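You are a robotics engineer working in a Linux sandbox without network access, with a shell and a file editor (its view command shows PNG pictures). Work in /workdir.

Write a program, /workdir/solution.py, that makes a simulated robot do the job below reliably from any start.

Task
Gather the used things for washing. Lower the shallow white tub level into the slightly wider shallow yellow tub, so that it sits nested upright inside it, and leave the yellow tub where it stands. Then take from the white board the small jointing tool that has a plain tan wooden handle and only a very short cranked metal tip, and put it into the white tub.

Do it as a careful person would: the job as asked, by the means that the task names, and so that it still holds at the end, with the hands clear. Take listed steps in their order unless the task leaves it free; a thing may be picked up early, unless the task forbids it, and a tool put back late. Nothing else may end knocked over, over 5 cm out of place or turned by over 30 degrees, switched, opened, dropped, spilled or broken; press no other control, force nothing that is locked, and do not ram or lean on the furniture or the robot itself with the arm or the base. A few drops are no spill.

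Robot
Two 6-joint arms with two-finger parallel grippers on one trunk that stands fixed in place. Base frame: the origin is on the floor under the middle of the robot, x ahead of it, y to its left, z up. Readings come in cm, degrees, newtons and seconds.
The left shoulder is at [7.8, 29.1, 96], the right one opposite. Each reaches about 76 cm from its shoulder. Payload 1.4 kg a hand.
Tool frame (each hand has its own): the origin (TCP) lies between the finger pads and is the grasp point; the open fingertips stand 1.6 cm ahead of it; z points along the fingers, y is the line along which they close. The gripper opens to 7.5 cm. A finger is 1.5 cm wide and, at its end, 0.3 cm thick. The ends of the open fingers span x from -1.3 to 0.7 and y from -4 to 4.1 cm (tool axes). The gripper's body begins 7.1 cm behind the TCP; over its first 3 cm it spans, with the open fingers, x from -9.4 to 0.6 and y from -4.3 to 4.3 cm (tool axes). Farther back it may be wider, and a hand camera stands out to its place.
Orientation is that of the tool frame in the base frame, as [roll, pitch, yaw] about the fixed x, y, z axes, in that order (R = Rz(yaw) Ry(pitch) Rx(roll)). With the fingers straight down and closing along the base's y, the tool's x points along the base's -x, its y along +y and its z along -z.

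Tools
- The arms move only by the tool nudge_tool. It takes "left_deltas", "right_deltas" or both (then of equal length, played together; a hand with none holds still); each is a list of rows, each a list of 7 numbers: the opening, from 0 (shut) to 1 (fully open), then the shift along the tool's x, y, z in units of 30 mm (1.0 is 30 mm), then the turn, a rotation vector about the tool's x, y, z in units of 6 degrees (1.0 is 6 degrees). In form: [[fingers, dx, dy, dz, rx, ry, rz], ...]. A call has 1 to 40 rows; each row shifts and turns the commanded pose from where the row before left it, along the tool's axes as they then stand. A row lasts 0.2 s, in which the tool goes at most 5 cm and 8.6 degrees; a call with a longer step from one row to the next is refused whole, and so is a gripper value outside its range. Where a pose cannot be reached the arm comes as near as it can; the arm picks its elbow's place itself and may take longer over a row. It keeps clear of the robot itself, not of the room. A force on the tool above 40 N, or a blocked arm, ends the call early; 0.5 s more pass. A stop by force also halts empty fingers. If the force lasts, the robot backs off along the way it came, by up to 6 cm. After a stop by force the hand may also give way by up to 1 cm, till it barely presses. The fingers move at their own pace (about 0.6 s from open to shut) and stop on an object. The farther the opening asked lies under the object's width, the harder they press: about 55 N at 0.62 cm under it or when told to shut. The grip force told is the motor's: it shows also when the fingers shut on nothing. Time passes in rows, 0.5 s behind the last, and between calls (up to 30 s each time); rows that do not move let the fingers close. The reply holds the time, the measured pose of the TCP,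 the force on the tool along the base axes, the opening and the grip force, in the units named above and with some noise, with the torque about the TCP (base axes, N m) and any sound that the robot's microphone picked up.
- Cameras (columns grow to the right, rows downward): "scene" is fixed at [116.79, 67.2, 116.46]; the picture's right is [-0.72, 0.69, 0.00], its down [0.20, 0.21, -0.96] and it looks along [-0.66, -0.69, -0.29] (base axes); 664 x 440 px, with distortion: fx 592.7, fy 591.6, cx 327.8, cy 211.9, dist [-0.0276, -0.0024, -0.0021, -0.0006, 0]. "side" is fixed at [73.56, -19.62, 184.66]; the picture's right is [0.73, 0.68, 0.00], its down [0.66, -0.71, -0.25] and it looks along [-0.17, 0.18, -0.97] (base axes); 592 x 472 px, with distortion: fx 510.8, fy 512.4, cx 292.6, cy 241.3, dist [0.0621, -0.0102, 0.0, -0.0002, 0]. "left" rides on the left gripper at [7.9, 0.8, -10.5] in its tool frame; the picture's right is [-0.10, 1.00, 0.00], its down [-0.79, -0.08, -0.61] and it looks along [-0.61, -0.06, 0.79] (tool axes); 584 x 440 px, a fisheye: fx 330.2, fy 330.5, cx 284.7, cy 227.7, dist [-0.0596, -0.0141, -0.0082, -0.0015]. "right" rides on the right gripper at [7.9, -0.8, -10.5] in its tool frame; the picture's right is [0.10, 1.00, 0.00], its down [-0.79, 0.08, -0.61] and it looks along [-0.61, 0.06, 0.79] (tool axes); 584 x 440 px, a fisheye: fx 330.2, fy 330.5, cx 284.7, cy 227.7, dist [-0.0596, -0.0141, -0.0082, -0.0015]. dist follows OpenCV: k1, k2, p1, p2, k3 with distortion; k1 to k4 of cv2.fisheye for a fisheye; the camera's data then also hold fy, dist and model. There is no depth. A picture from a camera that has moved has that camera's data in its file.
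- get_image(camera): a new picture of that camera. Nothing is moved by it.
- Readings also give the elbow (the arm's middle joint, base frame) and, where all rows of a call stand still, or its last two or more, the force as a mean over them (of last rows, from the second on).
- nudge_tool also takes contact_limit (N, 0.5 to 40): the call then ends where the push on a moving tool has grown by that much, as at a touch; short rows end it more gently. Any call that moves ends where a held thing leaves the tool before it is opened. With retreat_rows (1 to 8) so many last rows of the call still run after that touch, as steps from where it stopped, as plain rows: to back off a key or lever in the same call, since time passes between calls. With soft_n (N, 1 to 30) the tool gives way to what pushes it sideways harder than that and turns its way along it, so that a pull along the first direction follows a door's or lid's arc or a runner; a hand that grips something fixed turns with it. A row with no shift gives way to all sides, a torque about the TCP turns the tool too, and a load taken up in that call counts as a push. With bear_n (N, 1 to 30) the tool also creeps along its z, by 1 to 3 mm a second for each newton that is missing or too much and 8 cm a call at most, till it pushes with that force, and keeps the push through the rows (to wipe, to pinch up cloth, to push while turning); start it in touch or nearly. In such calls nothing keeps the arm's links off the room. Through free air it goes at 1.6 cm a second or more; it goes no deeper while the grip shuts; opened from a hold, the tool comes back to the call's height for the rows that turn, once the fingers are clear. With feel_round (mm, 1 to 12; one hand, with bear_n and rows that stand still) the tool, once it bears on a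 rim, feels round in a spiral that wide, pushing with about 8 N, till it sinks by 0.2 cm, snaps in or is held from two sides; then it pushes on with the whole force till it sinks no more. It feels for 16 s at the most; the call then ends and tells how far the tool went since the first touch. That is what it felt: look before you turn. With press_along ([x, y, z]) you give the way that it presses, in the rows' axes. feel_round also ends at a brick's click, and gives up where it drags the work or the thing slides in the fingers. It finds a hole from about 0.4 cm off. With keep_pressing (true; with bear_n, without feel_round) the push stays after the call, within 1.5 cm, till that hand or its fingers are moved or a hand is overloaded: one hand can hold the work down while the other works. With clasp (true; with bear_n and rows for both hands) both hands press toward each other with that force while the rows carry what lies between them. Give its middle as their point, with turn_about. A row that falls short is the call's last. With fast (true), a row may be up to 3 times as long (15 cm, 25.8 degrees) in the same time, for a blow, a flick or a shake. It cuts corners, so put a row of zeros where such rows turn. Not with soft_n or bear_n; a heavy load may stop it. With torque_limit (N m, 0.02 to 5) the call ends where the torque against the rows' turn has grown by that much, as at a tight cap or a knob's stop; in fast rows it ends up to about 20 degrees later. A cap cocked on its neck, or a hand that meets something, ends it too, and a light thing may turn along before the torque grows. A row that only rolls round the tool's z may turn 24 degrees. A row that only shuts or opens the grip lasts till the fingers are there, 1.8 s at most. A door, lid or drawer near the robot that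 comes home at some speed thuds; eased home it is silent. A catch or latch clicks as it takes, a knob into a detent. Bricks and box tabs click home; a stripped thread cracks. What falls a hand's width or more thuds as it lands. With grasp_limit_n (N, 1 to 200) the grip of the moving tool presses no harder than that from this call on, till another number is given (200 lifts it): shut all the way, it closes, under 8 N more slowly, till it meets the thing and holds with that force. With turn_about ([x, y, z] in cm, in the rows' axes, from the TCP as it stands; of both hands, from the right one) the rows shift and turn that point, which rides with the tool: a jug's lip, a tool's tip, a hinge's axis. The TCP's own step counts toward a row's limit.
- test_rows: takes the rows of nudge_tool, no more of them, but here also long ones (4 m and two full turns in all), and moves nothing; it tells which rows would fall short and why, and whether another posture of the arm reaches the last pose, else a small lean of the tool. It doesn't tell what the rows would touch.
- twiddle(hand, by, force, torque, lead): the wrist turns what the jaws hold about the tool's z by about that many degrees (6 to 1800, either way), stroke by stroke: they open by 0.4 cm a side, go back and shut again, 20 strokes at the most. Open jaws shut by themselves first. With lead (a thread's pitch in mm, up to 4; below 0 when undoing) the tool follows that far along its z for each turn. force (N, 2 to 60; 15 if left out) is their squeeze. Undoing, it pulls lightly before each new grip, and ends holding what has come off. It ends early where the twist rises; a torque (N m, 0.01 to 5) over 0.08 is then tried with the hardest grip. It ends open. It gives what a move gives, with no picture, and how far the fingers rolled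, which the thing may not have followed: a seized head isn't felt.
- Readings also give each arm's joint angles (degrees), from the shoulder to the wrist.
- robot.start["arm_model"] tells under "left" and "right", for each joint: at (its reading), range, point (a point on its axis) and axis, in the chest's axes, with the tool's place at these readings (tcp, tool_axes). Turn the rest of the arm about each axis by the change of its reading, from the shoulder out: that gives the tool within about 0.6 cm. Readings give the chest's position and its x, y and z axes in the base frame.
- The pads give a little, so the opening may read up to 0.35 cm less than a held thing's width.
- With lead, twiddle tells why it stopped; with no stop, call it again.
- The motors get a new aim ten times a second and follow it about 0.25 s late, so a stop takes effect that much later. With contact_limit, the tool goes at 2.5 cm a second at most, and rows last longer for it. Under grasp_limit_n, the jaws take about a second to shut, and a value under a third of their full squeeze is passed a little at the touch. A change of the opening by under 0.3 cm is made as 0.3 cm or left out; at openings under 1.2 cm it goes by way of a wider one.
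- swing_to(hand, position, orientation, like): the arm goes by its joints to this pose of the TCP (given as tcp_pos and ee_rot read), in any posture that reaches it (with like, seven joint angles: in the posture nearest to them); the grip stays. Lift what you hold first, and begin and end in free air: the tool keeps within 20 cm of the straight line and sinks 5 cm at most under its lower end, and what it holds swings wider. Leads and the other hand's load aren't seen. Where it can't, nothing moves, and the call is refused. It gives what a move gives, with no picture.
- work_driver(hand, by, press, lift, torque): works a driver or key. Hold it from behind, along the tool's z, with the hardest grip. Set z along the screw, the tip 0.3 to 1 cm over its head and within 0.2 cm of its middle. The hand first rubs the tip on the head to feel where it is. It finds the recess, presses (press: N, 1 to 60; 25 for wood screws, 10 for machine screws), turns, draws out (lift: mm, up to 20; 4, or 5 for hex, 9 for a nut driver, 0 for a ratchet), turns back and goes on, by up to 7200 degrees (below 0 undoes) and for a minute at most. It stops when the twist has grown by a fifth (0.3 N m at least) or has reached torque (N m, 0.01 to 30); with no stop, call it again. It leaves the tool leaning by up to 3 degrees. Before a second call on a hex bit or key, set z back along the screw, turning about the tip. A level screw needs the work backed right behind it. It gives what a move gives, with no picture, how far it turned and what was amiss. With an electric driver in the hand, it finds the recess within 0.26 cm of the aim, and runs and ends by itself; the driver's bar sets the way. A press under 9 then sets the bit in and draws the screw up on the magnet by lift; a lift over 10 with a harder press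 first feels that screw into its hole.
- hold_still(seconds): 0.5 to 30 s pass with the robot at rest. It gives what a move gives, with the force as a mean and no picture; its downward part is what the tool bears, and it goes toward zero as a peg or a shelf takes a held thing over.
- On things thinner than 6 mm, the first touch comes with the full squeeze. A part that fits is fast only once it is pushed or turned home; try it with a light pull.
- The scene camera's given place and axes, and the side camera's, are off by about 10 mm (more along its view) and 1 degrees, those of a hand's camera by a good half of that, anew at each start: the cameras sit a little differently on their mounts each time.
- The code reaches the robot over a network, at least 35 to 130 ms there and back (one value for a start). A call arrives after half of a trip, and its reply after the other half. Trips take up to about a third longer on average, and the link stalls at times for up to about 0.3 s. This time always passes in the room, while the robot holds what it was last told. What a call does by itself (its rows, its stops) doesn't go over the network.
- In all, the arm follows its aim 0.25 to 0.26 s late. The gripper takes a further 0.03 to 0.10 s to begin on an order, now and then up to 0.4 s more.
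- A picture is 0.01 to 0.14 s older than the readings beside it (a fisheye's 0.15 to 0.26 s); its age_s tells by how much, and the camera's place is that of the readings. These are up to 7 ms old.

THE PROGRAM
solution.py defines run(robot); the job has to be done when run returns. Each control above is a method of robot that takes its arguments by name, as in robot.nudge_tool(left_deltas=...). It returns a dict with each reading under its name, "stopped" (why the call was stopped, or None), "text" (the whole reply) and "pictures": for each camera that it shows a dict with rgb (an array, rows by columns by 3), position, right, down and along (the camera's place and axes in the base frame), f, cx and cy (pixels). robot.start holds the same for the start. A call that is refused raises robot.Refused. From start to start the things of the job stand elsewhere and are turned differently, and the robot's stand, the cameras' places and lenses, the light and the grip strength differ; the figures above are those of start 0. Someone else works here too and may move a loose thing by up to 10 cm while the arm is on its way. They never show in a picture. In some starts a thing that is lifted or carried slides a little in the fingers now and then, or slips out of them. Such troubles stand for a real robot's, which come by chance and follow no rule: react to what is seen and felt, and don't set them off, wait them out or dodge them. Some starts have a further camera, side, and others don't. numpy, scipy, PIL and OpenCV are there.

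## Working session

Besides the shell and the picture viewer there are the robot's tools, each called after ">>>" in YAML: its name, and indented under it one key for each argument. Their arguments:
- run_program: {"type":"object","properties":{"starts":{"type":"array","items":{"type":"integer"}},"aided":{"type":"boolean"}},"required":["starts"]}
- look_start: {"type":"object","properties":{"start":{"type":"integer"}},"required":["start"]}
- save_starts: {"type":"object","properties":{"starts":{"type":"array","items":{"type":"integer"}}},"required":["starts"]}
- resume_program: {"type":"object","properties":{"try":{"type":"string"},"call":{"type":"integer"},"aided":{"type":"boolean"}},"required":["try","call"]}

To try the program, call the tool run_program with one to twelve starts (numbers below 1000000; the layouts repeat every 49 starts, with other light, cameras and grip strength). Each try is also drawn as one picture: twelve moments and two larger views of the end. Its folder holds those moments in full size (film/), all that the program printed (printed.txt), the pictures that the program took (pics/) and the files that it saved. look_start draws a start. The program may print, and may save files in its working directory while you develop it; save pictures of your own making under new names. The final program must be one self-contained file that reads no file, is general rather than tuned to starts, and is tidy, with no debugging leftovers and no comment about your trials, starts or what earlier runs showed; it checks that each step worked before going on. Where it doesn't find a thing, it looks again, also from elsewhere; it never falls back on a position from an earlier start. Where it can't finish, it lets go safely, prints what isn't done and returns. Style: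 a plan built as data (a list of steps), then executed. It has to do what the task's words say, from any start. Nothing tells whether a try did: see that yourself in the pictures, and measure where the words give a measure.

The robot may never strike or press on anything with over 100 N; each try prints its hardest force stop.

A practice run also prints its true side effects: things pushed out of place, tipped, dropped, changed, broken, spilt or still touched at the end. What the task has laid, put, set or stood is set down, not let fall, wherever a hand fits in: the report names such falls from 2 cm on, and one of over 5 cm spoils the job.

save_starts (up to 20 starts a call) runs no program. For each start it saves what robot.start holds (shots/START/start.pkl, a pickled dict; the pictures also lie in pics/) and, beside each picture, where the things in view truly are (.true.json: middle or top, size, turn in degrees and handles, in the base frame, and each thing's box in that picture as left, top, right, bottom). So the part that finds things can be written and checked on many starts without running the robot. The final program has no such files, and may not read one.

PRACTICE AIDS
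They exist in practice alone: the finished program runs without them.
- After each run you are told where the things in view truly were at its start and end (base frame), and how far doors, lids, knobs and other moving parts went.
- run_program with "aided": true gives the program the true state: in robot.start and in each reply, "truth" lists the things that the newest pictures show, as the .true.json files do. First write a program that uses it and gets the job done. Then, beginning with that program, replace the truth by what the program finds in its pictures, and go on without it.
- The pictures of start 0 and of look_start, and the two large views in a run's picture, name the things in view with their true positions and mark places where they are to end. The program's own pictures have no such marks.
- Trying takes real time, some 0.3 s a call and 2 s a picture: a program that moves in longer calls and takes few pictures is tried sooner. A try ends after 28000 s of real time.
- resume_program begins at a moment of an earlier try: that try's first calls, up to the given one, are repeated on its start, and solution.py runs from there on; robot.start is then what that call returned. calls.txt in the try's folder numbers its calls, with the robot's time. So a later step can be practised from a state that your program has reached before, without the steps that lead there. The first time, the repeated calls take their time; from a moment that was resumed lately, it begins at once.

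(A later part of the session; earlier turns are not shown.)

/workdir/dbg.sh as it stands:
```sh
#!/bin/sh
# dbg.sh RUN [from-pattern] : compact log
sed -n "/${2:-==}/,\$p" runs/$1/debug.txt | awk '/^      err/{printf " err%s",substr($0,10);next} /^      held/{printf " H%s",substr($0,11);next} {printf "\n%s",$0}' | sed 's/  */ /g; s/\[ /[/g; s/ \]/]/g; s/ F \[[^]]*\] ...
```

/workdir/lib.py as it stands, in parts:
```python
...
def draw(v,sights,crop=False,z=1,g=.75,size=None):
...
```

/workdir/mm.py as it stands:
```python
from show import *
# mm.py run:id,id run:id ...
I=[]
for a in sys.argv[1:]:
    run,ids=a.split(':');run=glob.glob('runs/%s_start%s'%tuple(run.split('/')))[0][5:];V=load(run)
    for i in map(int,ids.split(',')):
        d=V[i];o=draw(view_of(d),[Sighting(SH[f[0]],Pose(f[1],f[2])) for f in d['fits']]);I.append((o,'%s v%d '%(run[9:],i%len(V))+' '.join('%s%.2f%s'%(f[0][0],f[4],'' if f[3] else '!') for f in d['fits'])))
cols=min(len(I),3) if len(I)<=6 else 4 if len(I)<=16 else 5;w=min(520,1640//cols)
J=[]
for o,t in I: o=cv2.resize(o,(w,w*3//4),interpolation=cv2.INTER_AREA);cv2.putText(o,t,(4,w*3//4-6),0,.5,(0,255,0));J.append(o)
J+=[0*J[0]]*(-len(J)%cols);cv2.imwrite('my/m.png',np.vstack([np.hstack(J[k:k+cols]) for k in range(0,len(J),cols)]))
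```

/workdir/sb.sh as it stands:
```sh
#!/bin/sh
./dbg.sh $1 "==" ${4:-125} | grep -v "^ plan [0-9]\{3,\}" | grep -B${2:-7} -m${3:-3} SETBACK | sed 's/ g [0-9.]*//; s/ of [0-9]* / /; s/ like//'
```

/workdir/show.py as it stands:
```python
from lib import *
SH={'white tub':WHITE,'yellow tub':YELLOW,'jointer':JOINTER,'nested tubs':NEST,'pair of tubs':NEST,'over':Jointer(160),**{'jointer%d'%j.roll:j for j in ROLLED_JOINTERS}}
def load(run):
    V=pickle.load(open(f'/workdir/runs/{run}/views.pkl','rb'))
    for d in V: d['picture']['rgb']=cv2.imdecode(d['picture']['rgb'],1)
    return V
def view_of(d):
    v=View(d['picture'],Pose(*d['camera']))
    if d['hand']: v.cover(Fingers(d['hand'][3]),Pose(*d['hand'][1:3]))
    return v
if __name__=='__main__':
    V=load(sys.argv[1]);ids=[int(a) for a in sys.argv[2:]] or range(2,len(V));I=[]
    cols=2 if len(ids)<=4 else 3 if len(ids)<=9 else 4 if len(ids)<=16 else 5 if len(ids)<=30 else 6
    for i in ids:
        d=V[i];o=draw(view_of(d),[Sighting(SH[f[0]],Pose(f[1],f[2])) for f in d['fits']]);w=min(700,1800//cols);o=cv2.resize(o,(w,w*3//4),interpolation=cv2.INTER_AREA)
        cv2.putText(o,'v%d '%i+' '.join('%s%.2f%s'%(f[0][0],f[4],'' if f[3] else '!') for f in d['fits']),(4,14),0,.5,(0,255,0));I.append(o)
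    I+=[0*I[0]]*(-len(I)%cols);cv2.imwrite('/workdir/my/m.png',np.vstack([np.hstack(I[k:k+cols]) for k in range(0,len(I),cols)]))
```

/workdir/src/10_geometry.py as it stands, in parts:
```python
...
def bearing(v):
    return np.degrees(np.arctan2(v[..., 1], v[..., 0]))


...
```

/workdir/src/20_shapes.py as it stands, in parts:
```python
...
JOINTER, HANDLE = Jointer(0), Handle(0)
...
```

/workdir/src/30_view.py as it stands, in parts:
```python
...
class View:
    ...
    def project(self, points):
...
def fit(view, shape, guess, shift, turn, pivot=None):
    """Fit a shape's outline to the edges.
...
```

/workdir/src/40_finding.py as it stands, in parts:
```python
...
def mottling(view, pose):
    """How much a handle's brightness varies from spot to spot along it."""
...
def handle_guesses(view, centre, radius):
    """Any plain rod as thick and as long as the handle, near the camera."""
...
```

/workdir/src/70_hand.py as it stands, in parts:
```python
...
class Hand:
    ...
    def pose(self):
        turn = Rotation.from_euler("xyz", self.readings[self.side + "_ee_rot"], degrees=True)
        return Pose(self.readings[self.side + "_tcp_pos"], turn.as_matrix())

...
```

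>>> run_program:
  starts: [1,10,17,26]
  aided: true

```text
start 1: the program ran to its end; ended at 727 s after 227 calls; force stops 0; side effects: short jointer on the floor; picture: runs/022_start1/film.png
truly, at the start (base frame, cm): adhesive tub middle [53.5, 12.5, 79.4], turned 28.0 degrees; mortar tub middle [48.5, -9.0, 79.7], turned 122.0 degrees; short jointer middle [63.0, -32.3, 79.2], turned 22.0 degrees
truly, at the end (base frame, cm): adhesive tub middle [53.5, 12.5, 79.4], turned 28.0 degrees; mortar tub middle [48.5, -9.0, 79.7], turned 122.0 degrees; short jointer middle [76.8, -43.7, 1.2], turned 51.0 degrees
truly, parts that move: safety drawer slides from 0 (shut) to 330 (open) mm: 0 at the start, 0 to 0 on the way, 0 at the end
0 practice drop
1 practice drop
2 can't find the jointer
3 can't find the jointer
4 can't find the jointer
cpu 397 views 105

start 10: the program ran to its end; ended at 805 s after 251 calls; force stops 0; side effects: short jointer on the floor; picture: runs/022_start10/film.png
truly, at the start (base frame, cm): adhesive tub middle [63.4, 26.2, 79.4], turned 69.0 degrees; mortar tub middle [47.6, 5.7, 79.7], turned -89.0 degrees; short jointer middle [59.5, -28.8, 79.2], turned 22.0 degrees
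truly, at the end (base frame, cm): adhesive tub middle [63.4, 26.2, 79.4], turned 69.0 degrees; mortar tub middle [47.6, 5.7, 79.7], turned -89.0 degrees; short jointer middle [78.4, -77.8, 0.5], turned -98.0 degrees
truly, parts that move: safety drawer slides from 0 (shut) to 330 (open) mm: 0 at the start, 0 to 0 on the way, 0 at the end
0 practice drop
1 practice drop
2 can't find the jointer
3 can't find the jointer
4 can't find the jointer
cpu 411 views 113

start 17: the program ran to its end; ended at 536 s after 176 calls; force stops 0; side effects: short jointer on the floor; picture: runs/022_start17/film.png
truly, at the start (base frame, cm): adhesive tub middle [69.7, 16.0, 79.4], turned -57.0 degrees; mortar tub middle [45.1, -7.2, 79.7], turned 40.0 degrees; short jointer middle [55.9, -32.3, 79.2], turned 22.0 degrees; tan rag middle [63.6, -8.9, 76.5], its own corners [[71.8, -4.2, 76.9], [57.6, -7.3, 76.3], [59.3, -17.0, 76.7], [62.1, -3.0, 76.3]], 62% lying open
truly, at the end (base frame, cm): adhesive tub middle [69.7, 16.0, 79.4], turned -57.0 degrees; mortar tub middle [45.1, -7.2, 79.7], turned 40.0 degrees; short jointer middle [32.3, -66.0, 0.5], turned -125.0 degrees; pointing jointer middle [60.7, -42.6, 79.2], turned -14.0 degrees
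truly, parts that move: safety drawer slides from 0 (shut) to 330 (open) mm: 0 at the start, 0 to 0 on the way, 0 at the end
0 practice drop
1 practice drop
2 practice drop
3 can't find the jointer
4 can't find the jointer
cpu 288 views 77

start 26: the program ran to its end; ended at 309 s after 149 calls; force stops 0; side effects: none; picture: runs/022_start26/film.png
truly, at the start (base frame, cm): adhesive tub middle [45.6, 28.6, 79.4], turned -89.0 degrees; mortar tub middle [46.6, -10.6, 79.7], turned -88.0 degrees; short jointer middle [72.4, -38.3, 79.2], turned 67.0 degrees; tan rag middle [61.3, -16.4, 76.5], its own corners [[63.8, -7.2, 76.9], [55.9, -19.4, 76.3], [64.0, -25.2, 76.7], [56.0, -13.2, 76.3]], 62% lying open; safety drawer middle [48.5, -8.2, 63.4], slid to 0.0 (shut 0.0, open 33.0)
truly, at the end (base frame, cm): adhesive tub middle [45.6, 28.6, 79.4], turned -89.0 degrees; mortar tub middle [46.3, -10.6, 79.7], turned -88.0 degrees; short jointer middle [53.3, -16.6, 76.7], turned 51.0 degrees; tan rag middle [61.8, -15.9, 76.5], its own corners [[63.6, -6.5, 76.7], [56.5, -19.3, 76.3], [64.8, -24.7, 76.8], [56.5, -13.0, 76.3]], 63% lying open; flat jointer middle [82.2, -24.4, 79.3], turned 6.0 degrees; safety drawer middle [48.5, -8.2, 63.4], slid to 0.0 (shut 0.0, open 33.0); bucket trowel middle [82.2, -10.4, 81.6], turned 161.0 degrees; pointing jointer middle [83.1, -42.2, 79.2], turned 31.0 degrees; notched spreader middle [90.6, -18.6, 78.5], turned 107.0 degrees; tongue trowel middle [89.7, -31.6, 79.9], turned 59.0 degrees; filler paddle middle [88.4, 11.1, 80.9], turned -160.0 degrees; long jointer middle [85.7, 1.4, 81.0], turned -142.0 degrees
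truly, parts that move: safety drawer slides from 0 (shut) to 330 (open) mm: 0 at the start, 0 to 0 on the way, 0 at the end
0 practice drop
1 practice drop
2 practice drop
3 practice drop
cpu 131 views 52
```

```bash
cd /workdir && for s in 1 10 17; do echo "----- $s"; ./dbg.sh 022_start$s "== find 1" 130 | grep -v "^ plan" | sed 's/ g [0-9.]*//; s/ of [0-9]* / /; s/ like//' | awk '/== find 3/{exit} {print}' | head -48; done
```

```text
----- 1

== find 1
 #27 t60 r n6 [55.7 -29.9 91.7] w 7.5 err [0.1 -0.1 0.6] 1.0 m 3.0 26
 v10 jointer130 NO 0.31 sc 0.40 seen 1.00 [57.1 -27.7 79.8] [6 4 48] mot 0.003
 #29 t66 r n4 [60.9 -29.9 91] w 7.5 err [-0.3 -0 -0.3] 0.7 m 2.7 38
 v11 jointer NO 0.03 sc 0.29 seen 1.00 [77 -22.6 78.9] [2 3 99] mot 0.002
 #31 t73 r n6 [58.3 -22.3 90.7] w 7.5 err [0 -0 -0.6] 0.2 m 2.8 33
 v12 jointer20 NO 0.28 sc 0.39 seen 0.86 [75.3 -22.9 79.2] [12 -7 -75] mot 0.001
 #33 t80 r n4 [52.6 -21.7 91.2] w 7.5 err [0.5 0.1 0.2] 0.6 m 3.3 21
 v13 jointer150 NO 0.01 sc 0.34 seen 1.00 [56.5 -28.1 79.1] [-1 0 41] mot 0.002
 #35 t88 r n6 [47.8 -29.9 90.6] w 7.5 err [-0.3 -0.1 -0.4] 1.3 m 6.1 23
 v14 jointer80 NO 0.26 sc 0.53 seen 1.00 [57.9 -31.4 79] [4 14 12] mot 0.006
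 #37 t95 r n6 [52 -37.9 91.6] w 7.5 err [-0.2 -0.1 0.6] 0.6 m 3.3 21
 v15 jointer10 OK 0.64 sc 0.61 seen 0.88 [61 -32.1 78.7] [6 5 14] mot 0.008
 #39 t103 r n6 [55.1 -31.8 91.1] w 7.5 err [-0.5 -0.2 0.3] 0.6 m 3.0 26
 #41 t108 r n4 [58.1 -37.3 91.5] w 7.5 err [-0.2 0 0.3] 0.3 m 2.8 33
 v17 jointer160 NO 0.32 sc 0.39 seen 1.00 [72.7 -35.7 82.2] [6 -2 141] mot 0.017
 #43 t115 r n7 [47.3 -30.2 95.6] w 7.5 err [0.4 -0.2 -0.4] 0.2 m 6.2 20
 v18 jointer NO 0.35 sc 0.47 seen 1.00 [81.1 -37.2 75.3] [-12 5 130] mot 0.011
 #45 t121 r n6 [59.1 -30.1 100.2] w 7.5 err [0.1 -0.1 0.2] 0.3 m 4.4 41
 v19 jointer OK 0.46 sc 0.52 seen 1.00 [116.9 13.9 75.2] [0 0 88] mot 0.004
 #47 t128 r n10 [43.2 -10.2 96.1] w 7.5 err [0.1 0 0.1] 0.8 m 6.1 22
 v20 jointer OK 0.52 sc 0.52 seen 0.94 [59.2 -34.3 77.3] [0 -1 18] mot 0.009
 #49 t135 r n10 [54.5 -33.7 91.6] w 7.5 err [0.1 -0.1 0.5] 0.7 m 3.1 24
 v21 jointer OK 0.67 sc 0.65 seen 1.00 [61 -31.9 78.3] [-0 2 14] mot 0.010
== pick 1
 #51 t140 r n6 [54.7 -33.5 88.2] w 7.5 err [-0.1 0.1 -0.7] 1.3 m 7.6 46
 v22 jointer OK 0.59 sc 0.61 seen 1.00 [60.8 -31.7 78.3] [0 3 15] mot 0.010
 #53 t144 r n8 [61.1 -31.8 82.3] w 5.41 err [-0.1 -0 0.1] 0.4 m 3.7 47
 v23 jointer OK 0.48 sc 0.67 seen 0.80 [61 -31.1 78.7] [1 3 15] mot 0.036
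 v23 jointer NO 0.27 sc 0.31 seen 0.92 [84.2 -21.5 77.2] [-1 -4 -123] mot 0.007
 #55 t149 r n1 [61.3 -31.2 82.5] w 5.41 err [-0 0 -0.2] 0.2 m 3.4 46
 v24 jointer OK 0.54 sc 0.67 seen 0.90 [60.9 -31 78.7] [1 3 15] mot 0.044
 v24 jointer NO 0.29 sc 0.32 seen 1.00 [74.4 -5.5 77.1] [1 1 -61] mot 0.014
 #57 t154 r n3 [61.1 -30.9 79.5] w 5.41 err [-0.1 0.1 0] 0.1 m 4.2 52
 v25 jointer OK 0.74 sc 0.75 seen 0.71 [61 -31.2 78.7] [1 3 15] mot 0.033
 #59 t156 r n2 [61 -30.9 79.2] w 2.46 
 v26 jointer OK 0.70 sc 0.68 seen 0.71 [61 -30.9 78.7] [1 3 14] mot 0.051 H [0.3 -0 0.5] [0 -151 -3]
 #61 t159 r n3 [60.6 -30.9 82.6] w 2.46 err [-0.4 0 -0.6] 0.9 m 3.5 45
 v27 jointer OK 0.63 sc 0.66 seen 0.71 [60.6 -30.9 82.1] [2 4 14] mot 0.050 H [0.2 -0 0.5] [0 -151 -2]
 #63 t162 r n5 [55.7 -30.9 87.5] w 2.46 err [0.1 -0.1 0.1] 0.2 m 1.3 17
 #64 t164 r n2 [55.8 -30.9 87.5] w 2.85 ['heard: thud, thud']
 #65 t166 r n2 [55.8 -30.9 87.5] w 3.96 
 #66 t167 r n2 [55.8 -30.9 87.5] w 0.0 
== DROP 1 [55.8 -30.9 87.5]
SETBACK practice drop
 #67 t169 r n2 [55.8 -30.9 87.5] w 1.5 
 #68 t171 r n7 [54.9 -31 91.7] w 1.5 the arm can't reach that far ['right hand out of reach, approached as far as the arm ca
----- 10

== find 1
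 #34 t95 r n8 [52.7 -26.6 92.2] w 7.51 err [-0 -0.1 0.8] 1.1 m 3.2 21
 v13 jointer70 NO 0.15 sc 0.45 seen 0.85 [68.5 -24.6 80.3] [13 10 -75] mot 0.014
 #36 t102 r n4 [58.6 -26.5 91.5] w 7.51 err [-0.2 0.2 -0] 0.7 m 2.8 33
 v14 jointer150 NO 0.19 sc 0.36 seen 1.00 [78.1 -26 79.8] [7 1 138] mot 0.011
 #38 t110 r n6 [55.6 -19.1 91.3] w 7.51 err [0.2 -0.1 -0.2] 0.4 m 2.9 28
 v15 jointer10 OK 0.46 sc 0.59 seen 0.81 [56.1 -28.6 79.2] [9 2 18] mot 0.013
 #40 t117 r n6 [51.8 -28.4 90.8] w 7.51 err [-0.2 -0 -0.8] 0.9 m 3.4 19
 v16 jointer80 NO 0.13 sc 0.43 seen 0.87 [69.2 -25.5 80.4] [24 -6 -82] mot 0.006
 #42 t124 r n6 [48.8 -18.6 90.7] w 7.51 err [-0.1 -0.1 -0.8] 0.9 m 3.9 18
 v17 jointer130 NO -0.18 sc 0.57 seen 1.00 [55.1 -21.4 76.4] [3 3 47] mot 0.035
 #44 t130 r n6 [44 -26.3 91.2] w 7.51 err [0.2 0.2 -0.3] 0.5 m 9.6 28
 v18 jointer120 NO 0.07 sc 0.46 seen 0.63 [54.6 -21.2 75.6] [-1 2 47] mot 0.016
 #46 t136 r n6 [48.7 -34.5 92.2] w 7.51 err [-0.2 -0 0.6] 0.9 m 5.0 21
 v19 jointer20 OK 0.47 sc 0.63 seen 0.92 [58.3 -27.4 75.1] [11 7 16] mot 0.005
 #48 t144 r n6 [53 -27.6 89] w 7.51 err [-0.2 -0.3 0.2] 0.3 m 3.3 23
 v20 jointer10 OK 0.46 sc 0.53 seen 1.00 [58.3 -28.7 74.6] [-1 -5 19] mot 0.009
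== pick 1
 #50 t151 r n7 [53.2 -29.3 86.2] w 7.51 err [0.3 0 0.1] 0.3 m 8.0 45
 v21 jointer20 OK 0.55 sc 0.57 seen 1.00 [57.6 -27.8 76.5] [12 2 16] mot 0.008
 v21 jointer OK 0.63 sc 0.64 seen 1.00 [56.6 -28 78] [-0 3 16] mot 0.010
 #52 t158 r n4 [50.5 -30.1 87.8] w 7.51 err [-0.3 -0 -1.1] 1.6 m 9.5 44
 v22 jointer OK 0.56 sc 0.58 seen 1.00 [56.4 -28 77.9] [-0 4 16] mot 0.010
 v22 jointer OK 0.57 sc 0.59 seen 1.00 [56.3 -28.1 78] [-1 4 16] mot 0.010
 #54 t163 r n8 [56.2 -28.4 81.8] w 5.3 err [-0.2 0 -0.2] 1.0 m 6.4 49
 #55 t164 r n1 [56.6 -28.5 81.7] w 5.3 err [0.2 -0.1 -0.4] 0.6 m 6.4 49
 #56 t165 r n1 [56.5 -28.5 81.9] w 5.3 err [0.1 -0.1 -0.2] 0.2 m 6.4 49
 v23 jointer OK 0.69 sc 0.74 seen 0.72 [56.9 -27.8 78.5] [-1 4 16] mot 0.034
 #58 t168 r n1 [57.1 -28.2 82.8] w 5.3 err [0.1 -0.1 0.3] 0.5 m 5.6 46
 #59 t169 r n1 [56.9 -28.1 82.2] w 5.3 err [-0.1 -0 -0.3] 0.8 m 5.6 46
 #60 t170 r n1 [57 -28.1 82.2] w 5.3 err [-0.1 -0.1 -0.3] 0.5 m 5.6 46
 v24 jointer OK 0.50 sc 0.67 seen 0.78 [56.9 -27.7 78.6] [-1 4 16] mot 0.032
 v24 jointer NO 0.17 sc 0.34 seen 1.00 [67.9 -1.1 77.7] [-2 2 -83] mot 0.009
 #62 t176 r n4 [56.8 -27.9 79.3] w 5.3 err [-0.1 -0.1 -0] 0.5 m 6.3 52
 v25 jointer OK 0.72 sc 0.77 seen 0.69 [57.1 -27.7 78.5] [-1 4 16] mot 0.032
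 #64 t178 r n1 [57.3 -27.7 79.3] w 5.3 err [0.2 0.1 0] 0.4 m 6.2 52
 v26 jointer OK 0.71 sc 0.75 seen 0.69 [57.1 -27.7 78.6] [-1 4 16] mot 0.029
 #66 t181 r n2 [57.4 -27.6 79.3] w 2.48 
 v27 jointer OK 0.59 sc 0.61 seen 0.71 [57.1 -27.7 78.6] [-2 4 16] mot 0.059 H [0.5 -0 0.6] [-1 -153 -8]
 #68 t184 r n3 [57.2 -27.7 83.2] w 2.48 err [-0.1 -0 -0.1] 0.1 m 5.3 45
 v28 jointer OK 0.57 sc 0.63 seen 0.71 [57 -27.7 82.5] [-1 4 16] mot 0.057 H [0.5 -0 0.6] [-1 -153 -8]
 #70 t187 r n8 [52.9 -27.7 85.6] w 2.48 the arm can't reach that far ['right hand out of reach, approached as far as the ar
 #71 t189 r n2 [53.6 -27.7 86.9] w 2.86 ['heard: thud']
 #72 t190 r n2 [54.4 -27.7 87.8] w 3.98 ['heard: thud']
 #73 t192 r n2 [53.7 -27.7 87.5] w 0.0 
== DROP 1 [53.7 -27.7 87.5]
SETBACK practice drop
----- 17

== find 1
 #23 t49 r n6 [49.9 -30.1 91.2] w 7.49 err [-0 -0.3 0.5] 1.0 m 4.7 21
 v9 jointer OK 0.54 sc 0.61 seen 1.00 [53.5 -29.8 79.1] [-3 2 10] mot 0.007
 #25 t55 r n1 [49.6 -30 90.7] w 7.49 err [0.1 -0.1 -0.1] 0.2 m 5.0 22
 v10 jointer10 OK 0.52 sc 0.61 seen 1.00 [53.4 -29.8 79.3] [6 3 9] mot 0.007
== pick 1
 #27 t63 r n6 [48 -31 90] w 7.49 err [0 0.2 -0.3] 0.6 m 9.6 37
 v11 jointer OK 0.55 sc 0.62 seen 1.00 [53.6 -30 79.2] [-3 2 10] mot 0.009
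 v11 jointer OK 0.44 sc 0.44 seen 0.96 [74.8 -31.7 76.2] [-1 2 141] mot 0.010
 #29 t70 r n9 [53.9 -30.6 83.5] w 5.29 err [0.1 -0.3 0.2] 0.1 m 6.7 43
 #30 t71 r n1 [54 -30.2 83.2] w 5.29 err [0.2 0.1 0] 0.6 m 6.7 43
 v12 jointer OK 0.66 sc 0.68 seen 0.70 [53.7 -30.2 79.3] [-3 2 10] mot 0.041
 #32 t74 r n4 [54.2 -30 80.1] w 5.29 err [0.3 0.2 0.1] 0.4 m 7.3 48
 #33 t76 r n1 [53.9 -30.1 79.9] w 5.29 err [0 0.1 -0.2] 0.1 m 7.3 48
 v13 jointer OK 0.69 sc 0.72 seen 0.66 [53.8 -30.5 79.3] [-1 1 10] mot 0.031
 #35 t78 r n1 [53.9 -30.4 80] w 5.29 err [-0 0.2 -0] 0.4 m 7.2 48
 v14 jointer OK 0.69 sc 0.72 seen 0.65 [53.8 -30.6 79.3] [-1 1 10] mot 0.031
 #37 t80 r n2 [54 -30.5 80.2] w 2.48 
 v15 jointer OK 0.70 sc 0.71 seen 0.52 [53.8 -30.4 79.3] [-0 0 10] mot 0.065 H [0.4 0 0.8] [-0 -162 -9]
 #39 t83 r n3 [53.9 -30.4 83.8] w 2.48 err [-0.1 0.1 -0.4] 0.6 m 6.2 41
 v16 jointer OK 0.55 sc 0.66 seen 0.51 [53.7 -30.3 82.8] [-0 0 10] mot 0.056 H [0.4 0 0.9] [-0 -163 -9]
 #41 t87 r n7 [48.9 -30.3 89.6] w 2.45 err [-0 0 0.3] 0.5 m 1.8 3
 #42 t88 r n2 [49 -30.4 89.6] w 2.84 
 #43 t90 r n2 [49 -30.4 89.6] w 3.96 
 #44 t92 r n2 [49 -30.4 89.6] w 0.0 
== DROP 1 [49 -30.4 89.6]
SETBACK practice drop
 #45 t93 r n2 [49 -30.4 89.6] w 1.51 
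 #46 t94 r n7 [48.8 -30.4 90.4] w 1.51 the arm can't reach that far ['right hand out of reach, approached as far as the arm 
== find 2
 #47 t97 r n8 [44.7 -30.2 90.8] w 7.45 err [0.1 0.2 0.1] 0.9 m 9.5 29
 v17 jointer10 NO 0.34 sc 0.50 seen 1.00 [46 -27.9 78.3] [8 -8 -62] mot 0.014
 #49 t105 r n6 [53.3 -30.4 91.5] w 7.45 err [-0.2 0.1 0.9] 0.9 m 3.2 22
 #51 t110 r n6 [49.5 -22.8 90.1] w 7.45 err [-0.1 -0.3 -0.6] 0.7 m 4.3 20
 v19 jointer10 OK 0.61 sc 0.66 seen 0.95 [46.1 -28 78.3] [2 -5 -65] mot 0.015
 #53 t118 r n6 [42.2 -28.1 89.7] w 7.45 err [0.1 0.2 -0.3] 0.5 m 12.0 33
 v20 jointer10 OK 0.37 sc 0.55 seen 1.00 [45.8 -27.7 78.4] [15 -12 -60] mot 0.010
== pick 2
 #55 t127 r n12 [44.2 -24.1 90.5] w 7.45 err [0.1 -0 0.3] 0.3 m 10.0 24
 v21 jointer10 OK 0.74 sc 0.66 seen 1.00 [45.8 -27.9 78.2] [3 -5 -66] mot 0.012
 #57 t130 r n8 [45.8 -28 82.2] w 5.36 err [-0.1 0.1 -0] 0.4 m 11.4 38
 v22 jointer10 OK 0.56 sc 0.60 seen 0.69 [45.9 -28.3 78.6] [3 -5 -66] mot 0.014
 v22 jointer NO 0.24 sc 0.38 seen 0.84 [69.7 -21.9 79.3] [0 1 -75] mot 0.003
 #59 t135 r n1 [45.6 -28.4 82.3] w 5.36 err [-0.3 -0 -0.4] 0.6 m 11.2 38
 #60 t136 r n1 [45.9 -28.3 82.5] w 5.36 err [-0 0.1 -0.2] 0.3 m 11.2 38
 v23 jointer10 OK 0.52 sc 0.56 seen 0.70 [45.8 -28 78.7] [3 -6 -65] mot 0.015
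 v23 jointer NO 0.30 sc 0.44 seen 0.83 [69 -21.4 79.8] [2 4 -66] mot 0.002
```

View /workdir/runs/022_start17/film.png

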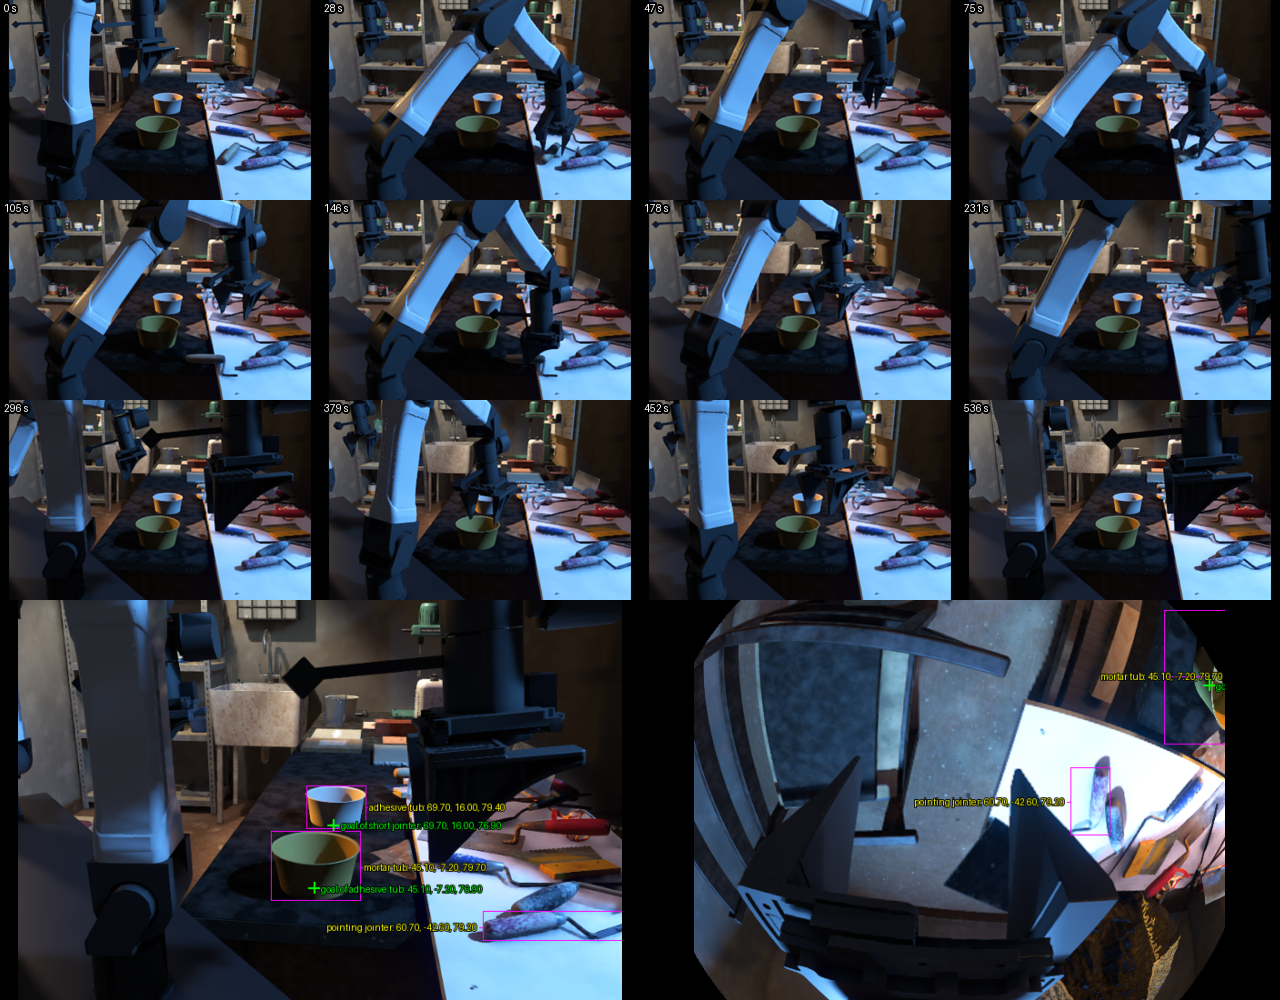

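View /workdir/runs/022_start1/film.png

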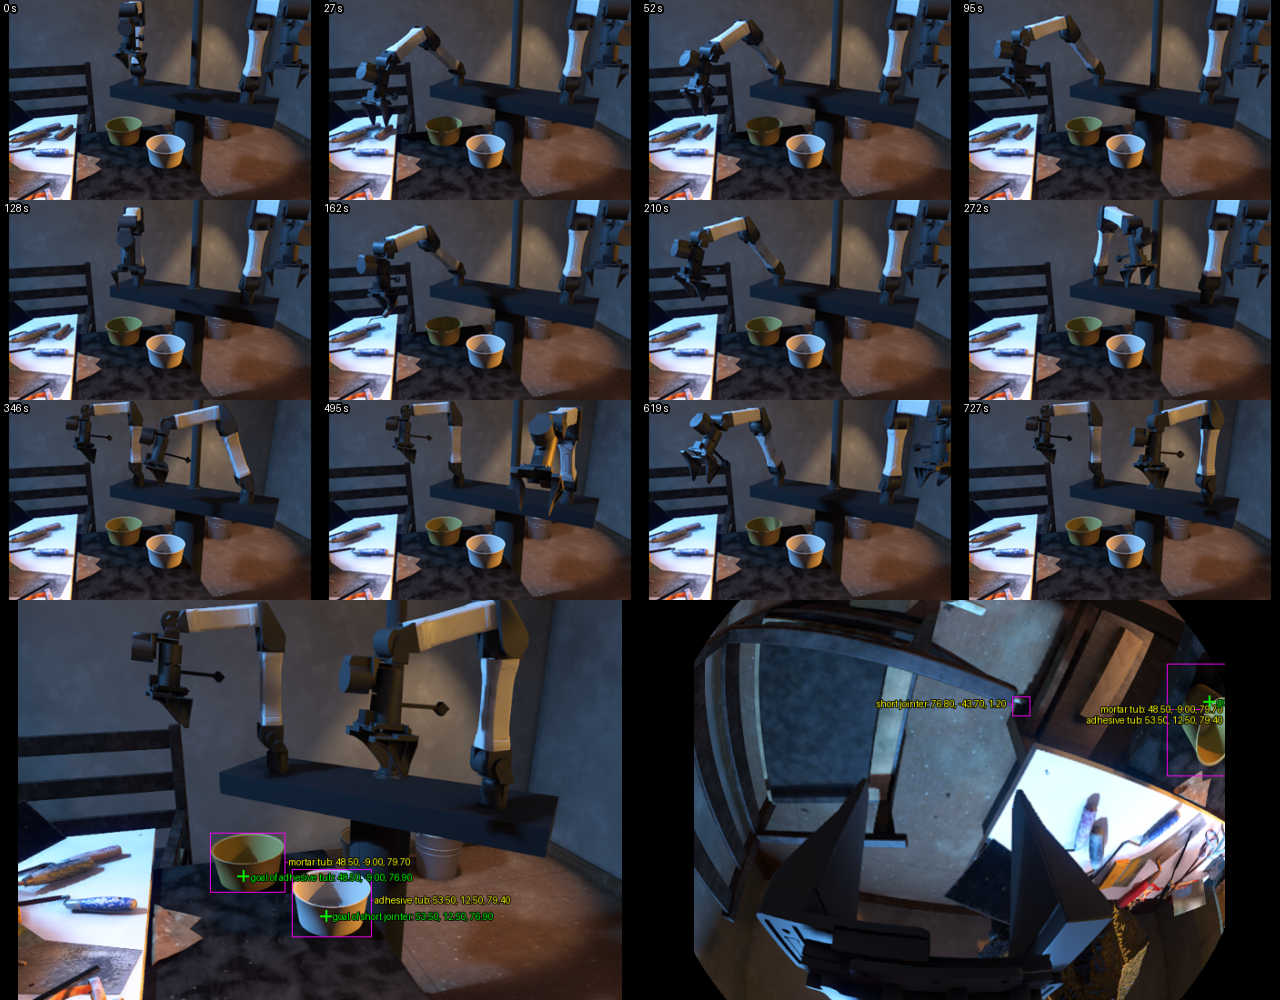

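```bash
cd /workdir && grep -n "DROP" runs/022_start*/debug.txt; OMP_NUM_THREADS=1 python mm.py 022/1:10,11,13,14,15,16,27,28 022/10:13,15,16,19,28,29 022/17:9,17
```

```text
runs/022_start1/debug.txt:47:== DROP 0 [ 61.  -30.1  87.3]
runs/022_start1/debug.txt:135:== DROP 1 [ 55.8 -30.9  87.5]
runs/022_start10/debug.txt:60:== DROP 0 [ 57.  -26.7  87.8]
runs/022_start10/debug.txt:152:== DROP 1 [ 53.7 -27.7  87.5]
runs/022_start17/debug.txt:38:== DROP 0 [ 53.6 -29.9  87.9]
runs/022_start17/debug.txt:86:== DROP 1 [ 49.  -30.4  89.6]
runs/022_start17/debug.txt:143:== DROP 2 [ 45.3 -26.7  87.7]
runs/022_start26/debug.txt:64:== DROP 0 [ 68.  -38.1  90. ]
runs/022_start26/debug.txt:121:== DROP 1 [ 64.2 -36.1  88.3]
runs/022_start26/debug.txt:176:== DROP 2 [ 54.6 -28.9  87.4]
runs/022_start26/debug.txt:228:== DROP 3 [ 54.5 -21.   86.5]
```

View /workdir/my/m.png

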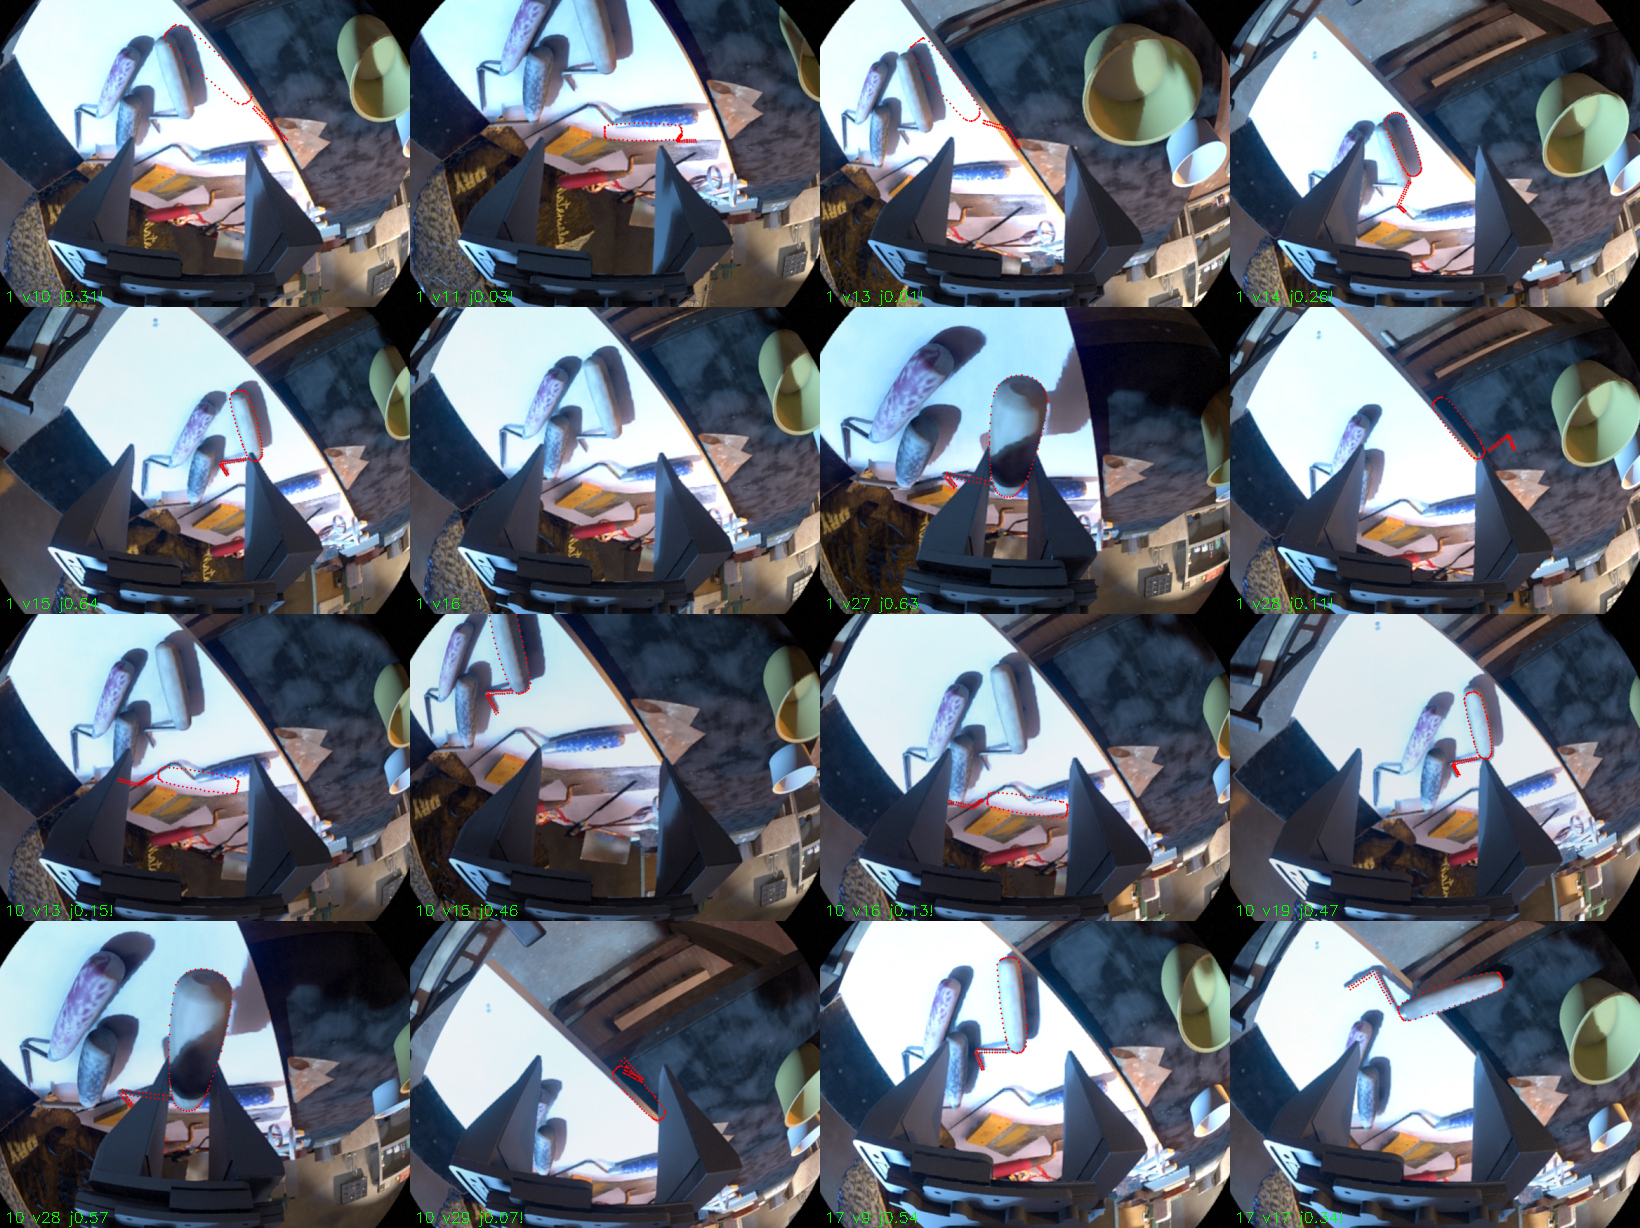

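```bash
cd /workdir && cat > top.py <<'E'
from show import *
def top(v,z,x0=20,x1=100,y0=-65,y1=30,k=6):
    xs=np.arange(x1,x0,-1/k);ys=np.arange(y1,y0,-1/k)
    P=np.stack(np.meshgrid(xs,ys,indexing='ij')+[np.full((len(xs),len(ys)),z)],-1) if 0 else np.dstack([*np.meshgrid(xs,ys,indexing='ij'),np.full((len(xs),len(ys)),z)])
    U=v.project(P).astype(np.float32);o=cv2.remap(v.rgb,U[...,0],U[...,1],cv2.INTER_LINEAR)
    o=(255*(o[...,::-1]/255.)**.55).astype(np.uint8).copy()
    for x in range(x0,x1,10): cv2.putText(o,str(x),(0,int((x1-x)*k)),0,.4,(0,255,0))
    for y in range(-60,y1,10): cv2.putText(o,str(y),(int((y1-y)*k),10),0,.4,(0,255,0))
    for x in range(x0,x1,10):
        for y in range(-60,y1,10): cv2.circle(o,(int((y1-y)*k),int((x1-x)*k)),1,(0,255,0),-1)
    return o
if __name__=='__main__':
    I=[]
    for a in sys.argv[1:]:
        run,i=a.split(':');V=load(run);I.append(top(view_of(V[int(i)]),77.0))
    cv2.imwrite('my/m.png',np.hstack(I))
E
OMP_NUM_THREADS=1 python top.py 022_start1:20 022_start17:17 022_start26:2
```

```text
(no output)
```

View /workdir/my/m.png

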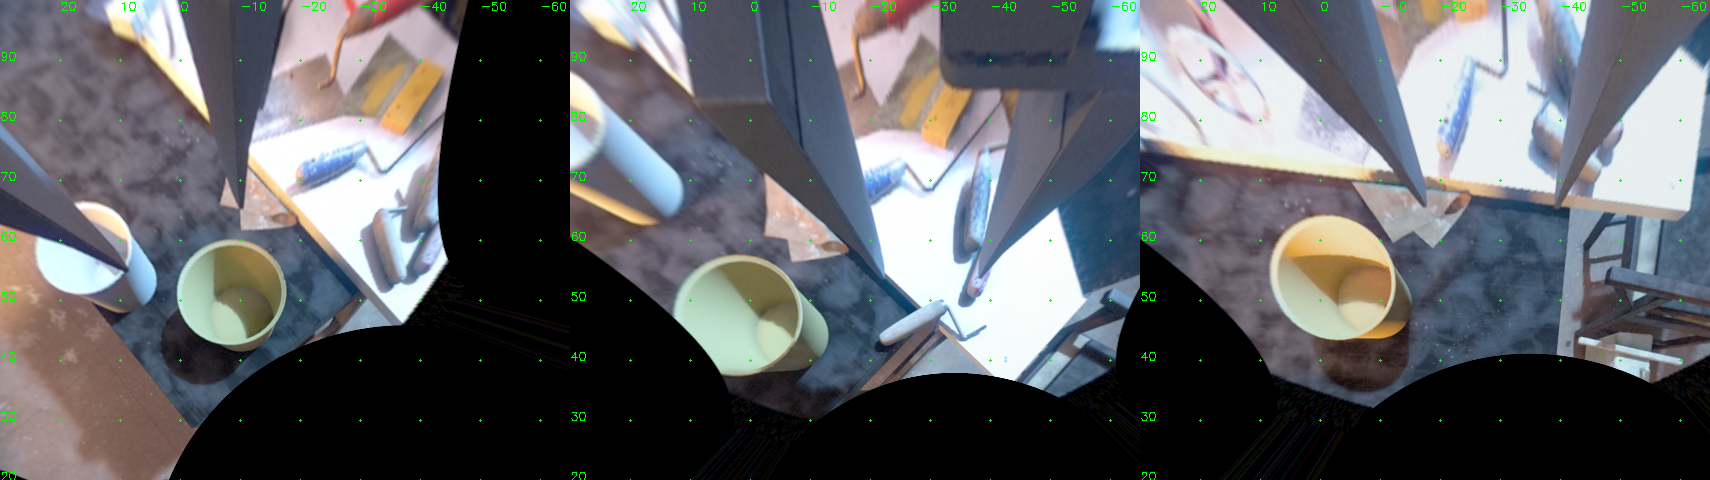

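```bash
cd /workdir && cat > r5.py <<'E'
from show import *
np.set_printoptions(precision=1,suppress=True,linewidth=170)
I=[]
for run,i,c in (('022_start1',10,(61,-31,79.1)),('022_start1',16,(61,-32,79.1)),('022_start10',13,(57,-27,79.1)),('022_start10',16,(57,-27,79.1))):
    V=load(run);v=view_of(V[i]);t=time.time();H=handle_guesses(v,np.array(c),14.)
    S=[fit(v,HANDLE,h,.05,.1) for h in H]
    print(run,i,'%.1fs'%(time.time()-t))
    for s in S: print('  ',s.middle,'%.0f'%bearing(s.pose.R[:,0]),'%.2f %.2f mot %.3f'%(s.score,s.seen,mottling(v,s.pose)))
    I.append(draw(v,S))
cv2.imwrite('my/m.png',np.vstack([np.hstack(I[:2]),np.hstack(I[2:])]))
E
OMP_NUM_THREADS=1 python r5.py
```

```text
022_start1 10 2.1s
   [ 59.  -30.2  78.1] 15 0.67 1.00 mot 0.008
   [ 60.5 -39.2  77.9] 153 0.64 1.00 mot 0.024
   [ 75.2 -35.   79.5] 129 0.50 0.70 mot 0.016
   [ 68.6 -38.9  79.1] 167 0.68 0.61 mot 0.020
   [ 57.8 -37.3  80.4] 148 0.54 1.00 mot 0.029
022_start1 16 2.3s
   [ 59.6 -30.2  77.4] 16 0.68 1.00 mot 0.006
   [ 59.6 -30.2  77.3] 16 0.68 1.00 mot 0.006
   [ 60.5 -31.6  78.9] 14 0.63 1.00 mot 0.010
   [ 60.5 -39.   78.3] 152 0.62 1.00 mot 0.025
   [ 73.5 -36.   78.1] 150 0.43 1.00 mot 0.002
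022_start10 13 1.9s
   [ 55.3 -27.   75.9] 17 0.62 1.00 mot 0.010
   [ 55.9 -28.3  78.8] 16 0.60 1.00 mot 0.011
   [ 57.1 -35.7  78.8] 158 0.65 1.00 mot 0.018
   [ 53.2 -24.9  79.6] 46 0.41 1.00 mot 0.004
   [ 71.  -30.   79.8] 138 0.50 0.79 mot 0.015
022_start10 16 1.9s
   [ 56.1 -28.4  78.7] 16 0.67 1.00 mot 0.008
   [ 55.7 -26.9  75.4] 18 0.62 1.00 mot 0.009
   [ 71.4 -30.5  79.6] 135 0.45 1.00 mot 0.015
   [ 53.4 -25.1  79.1] 46 0.42 1.00 mot 0.004
   [ 67.3 -30.8  79.1] 149 0.38 1.00 mot 0.003
```

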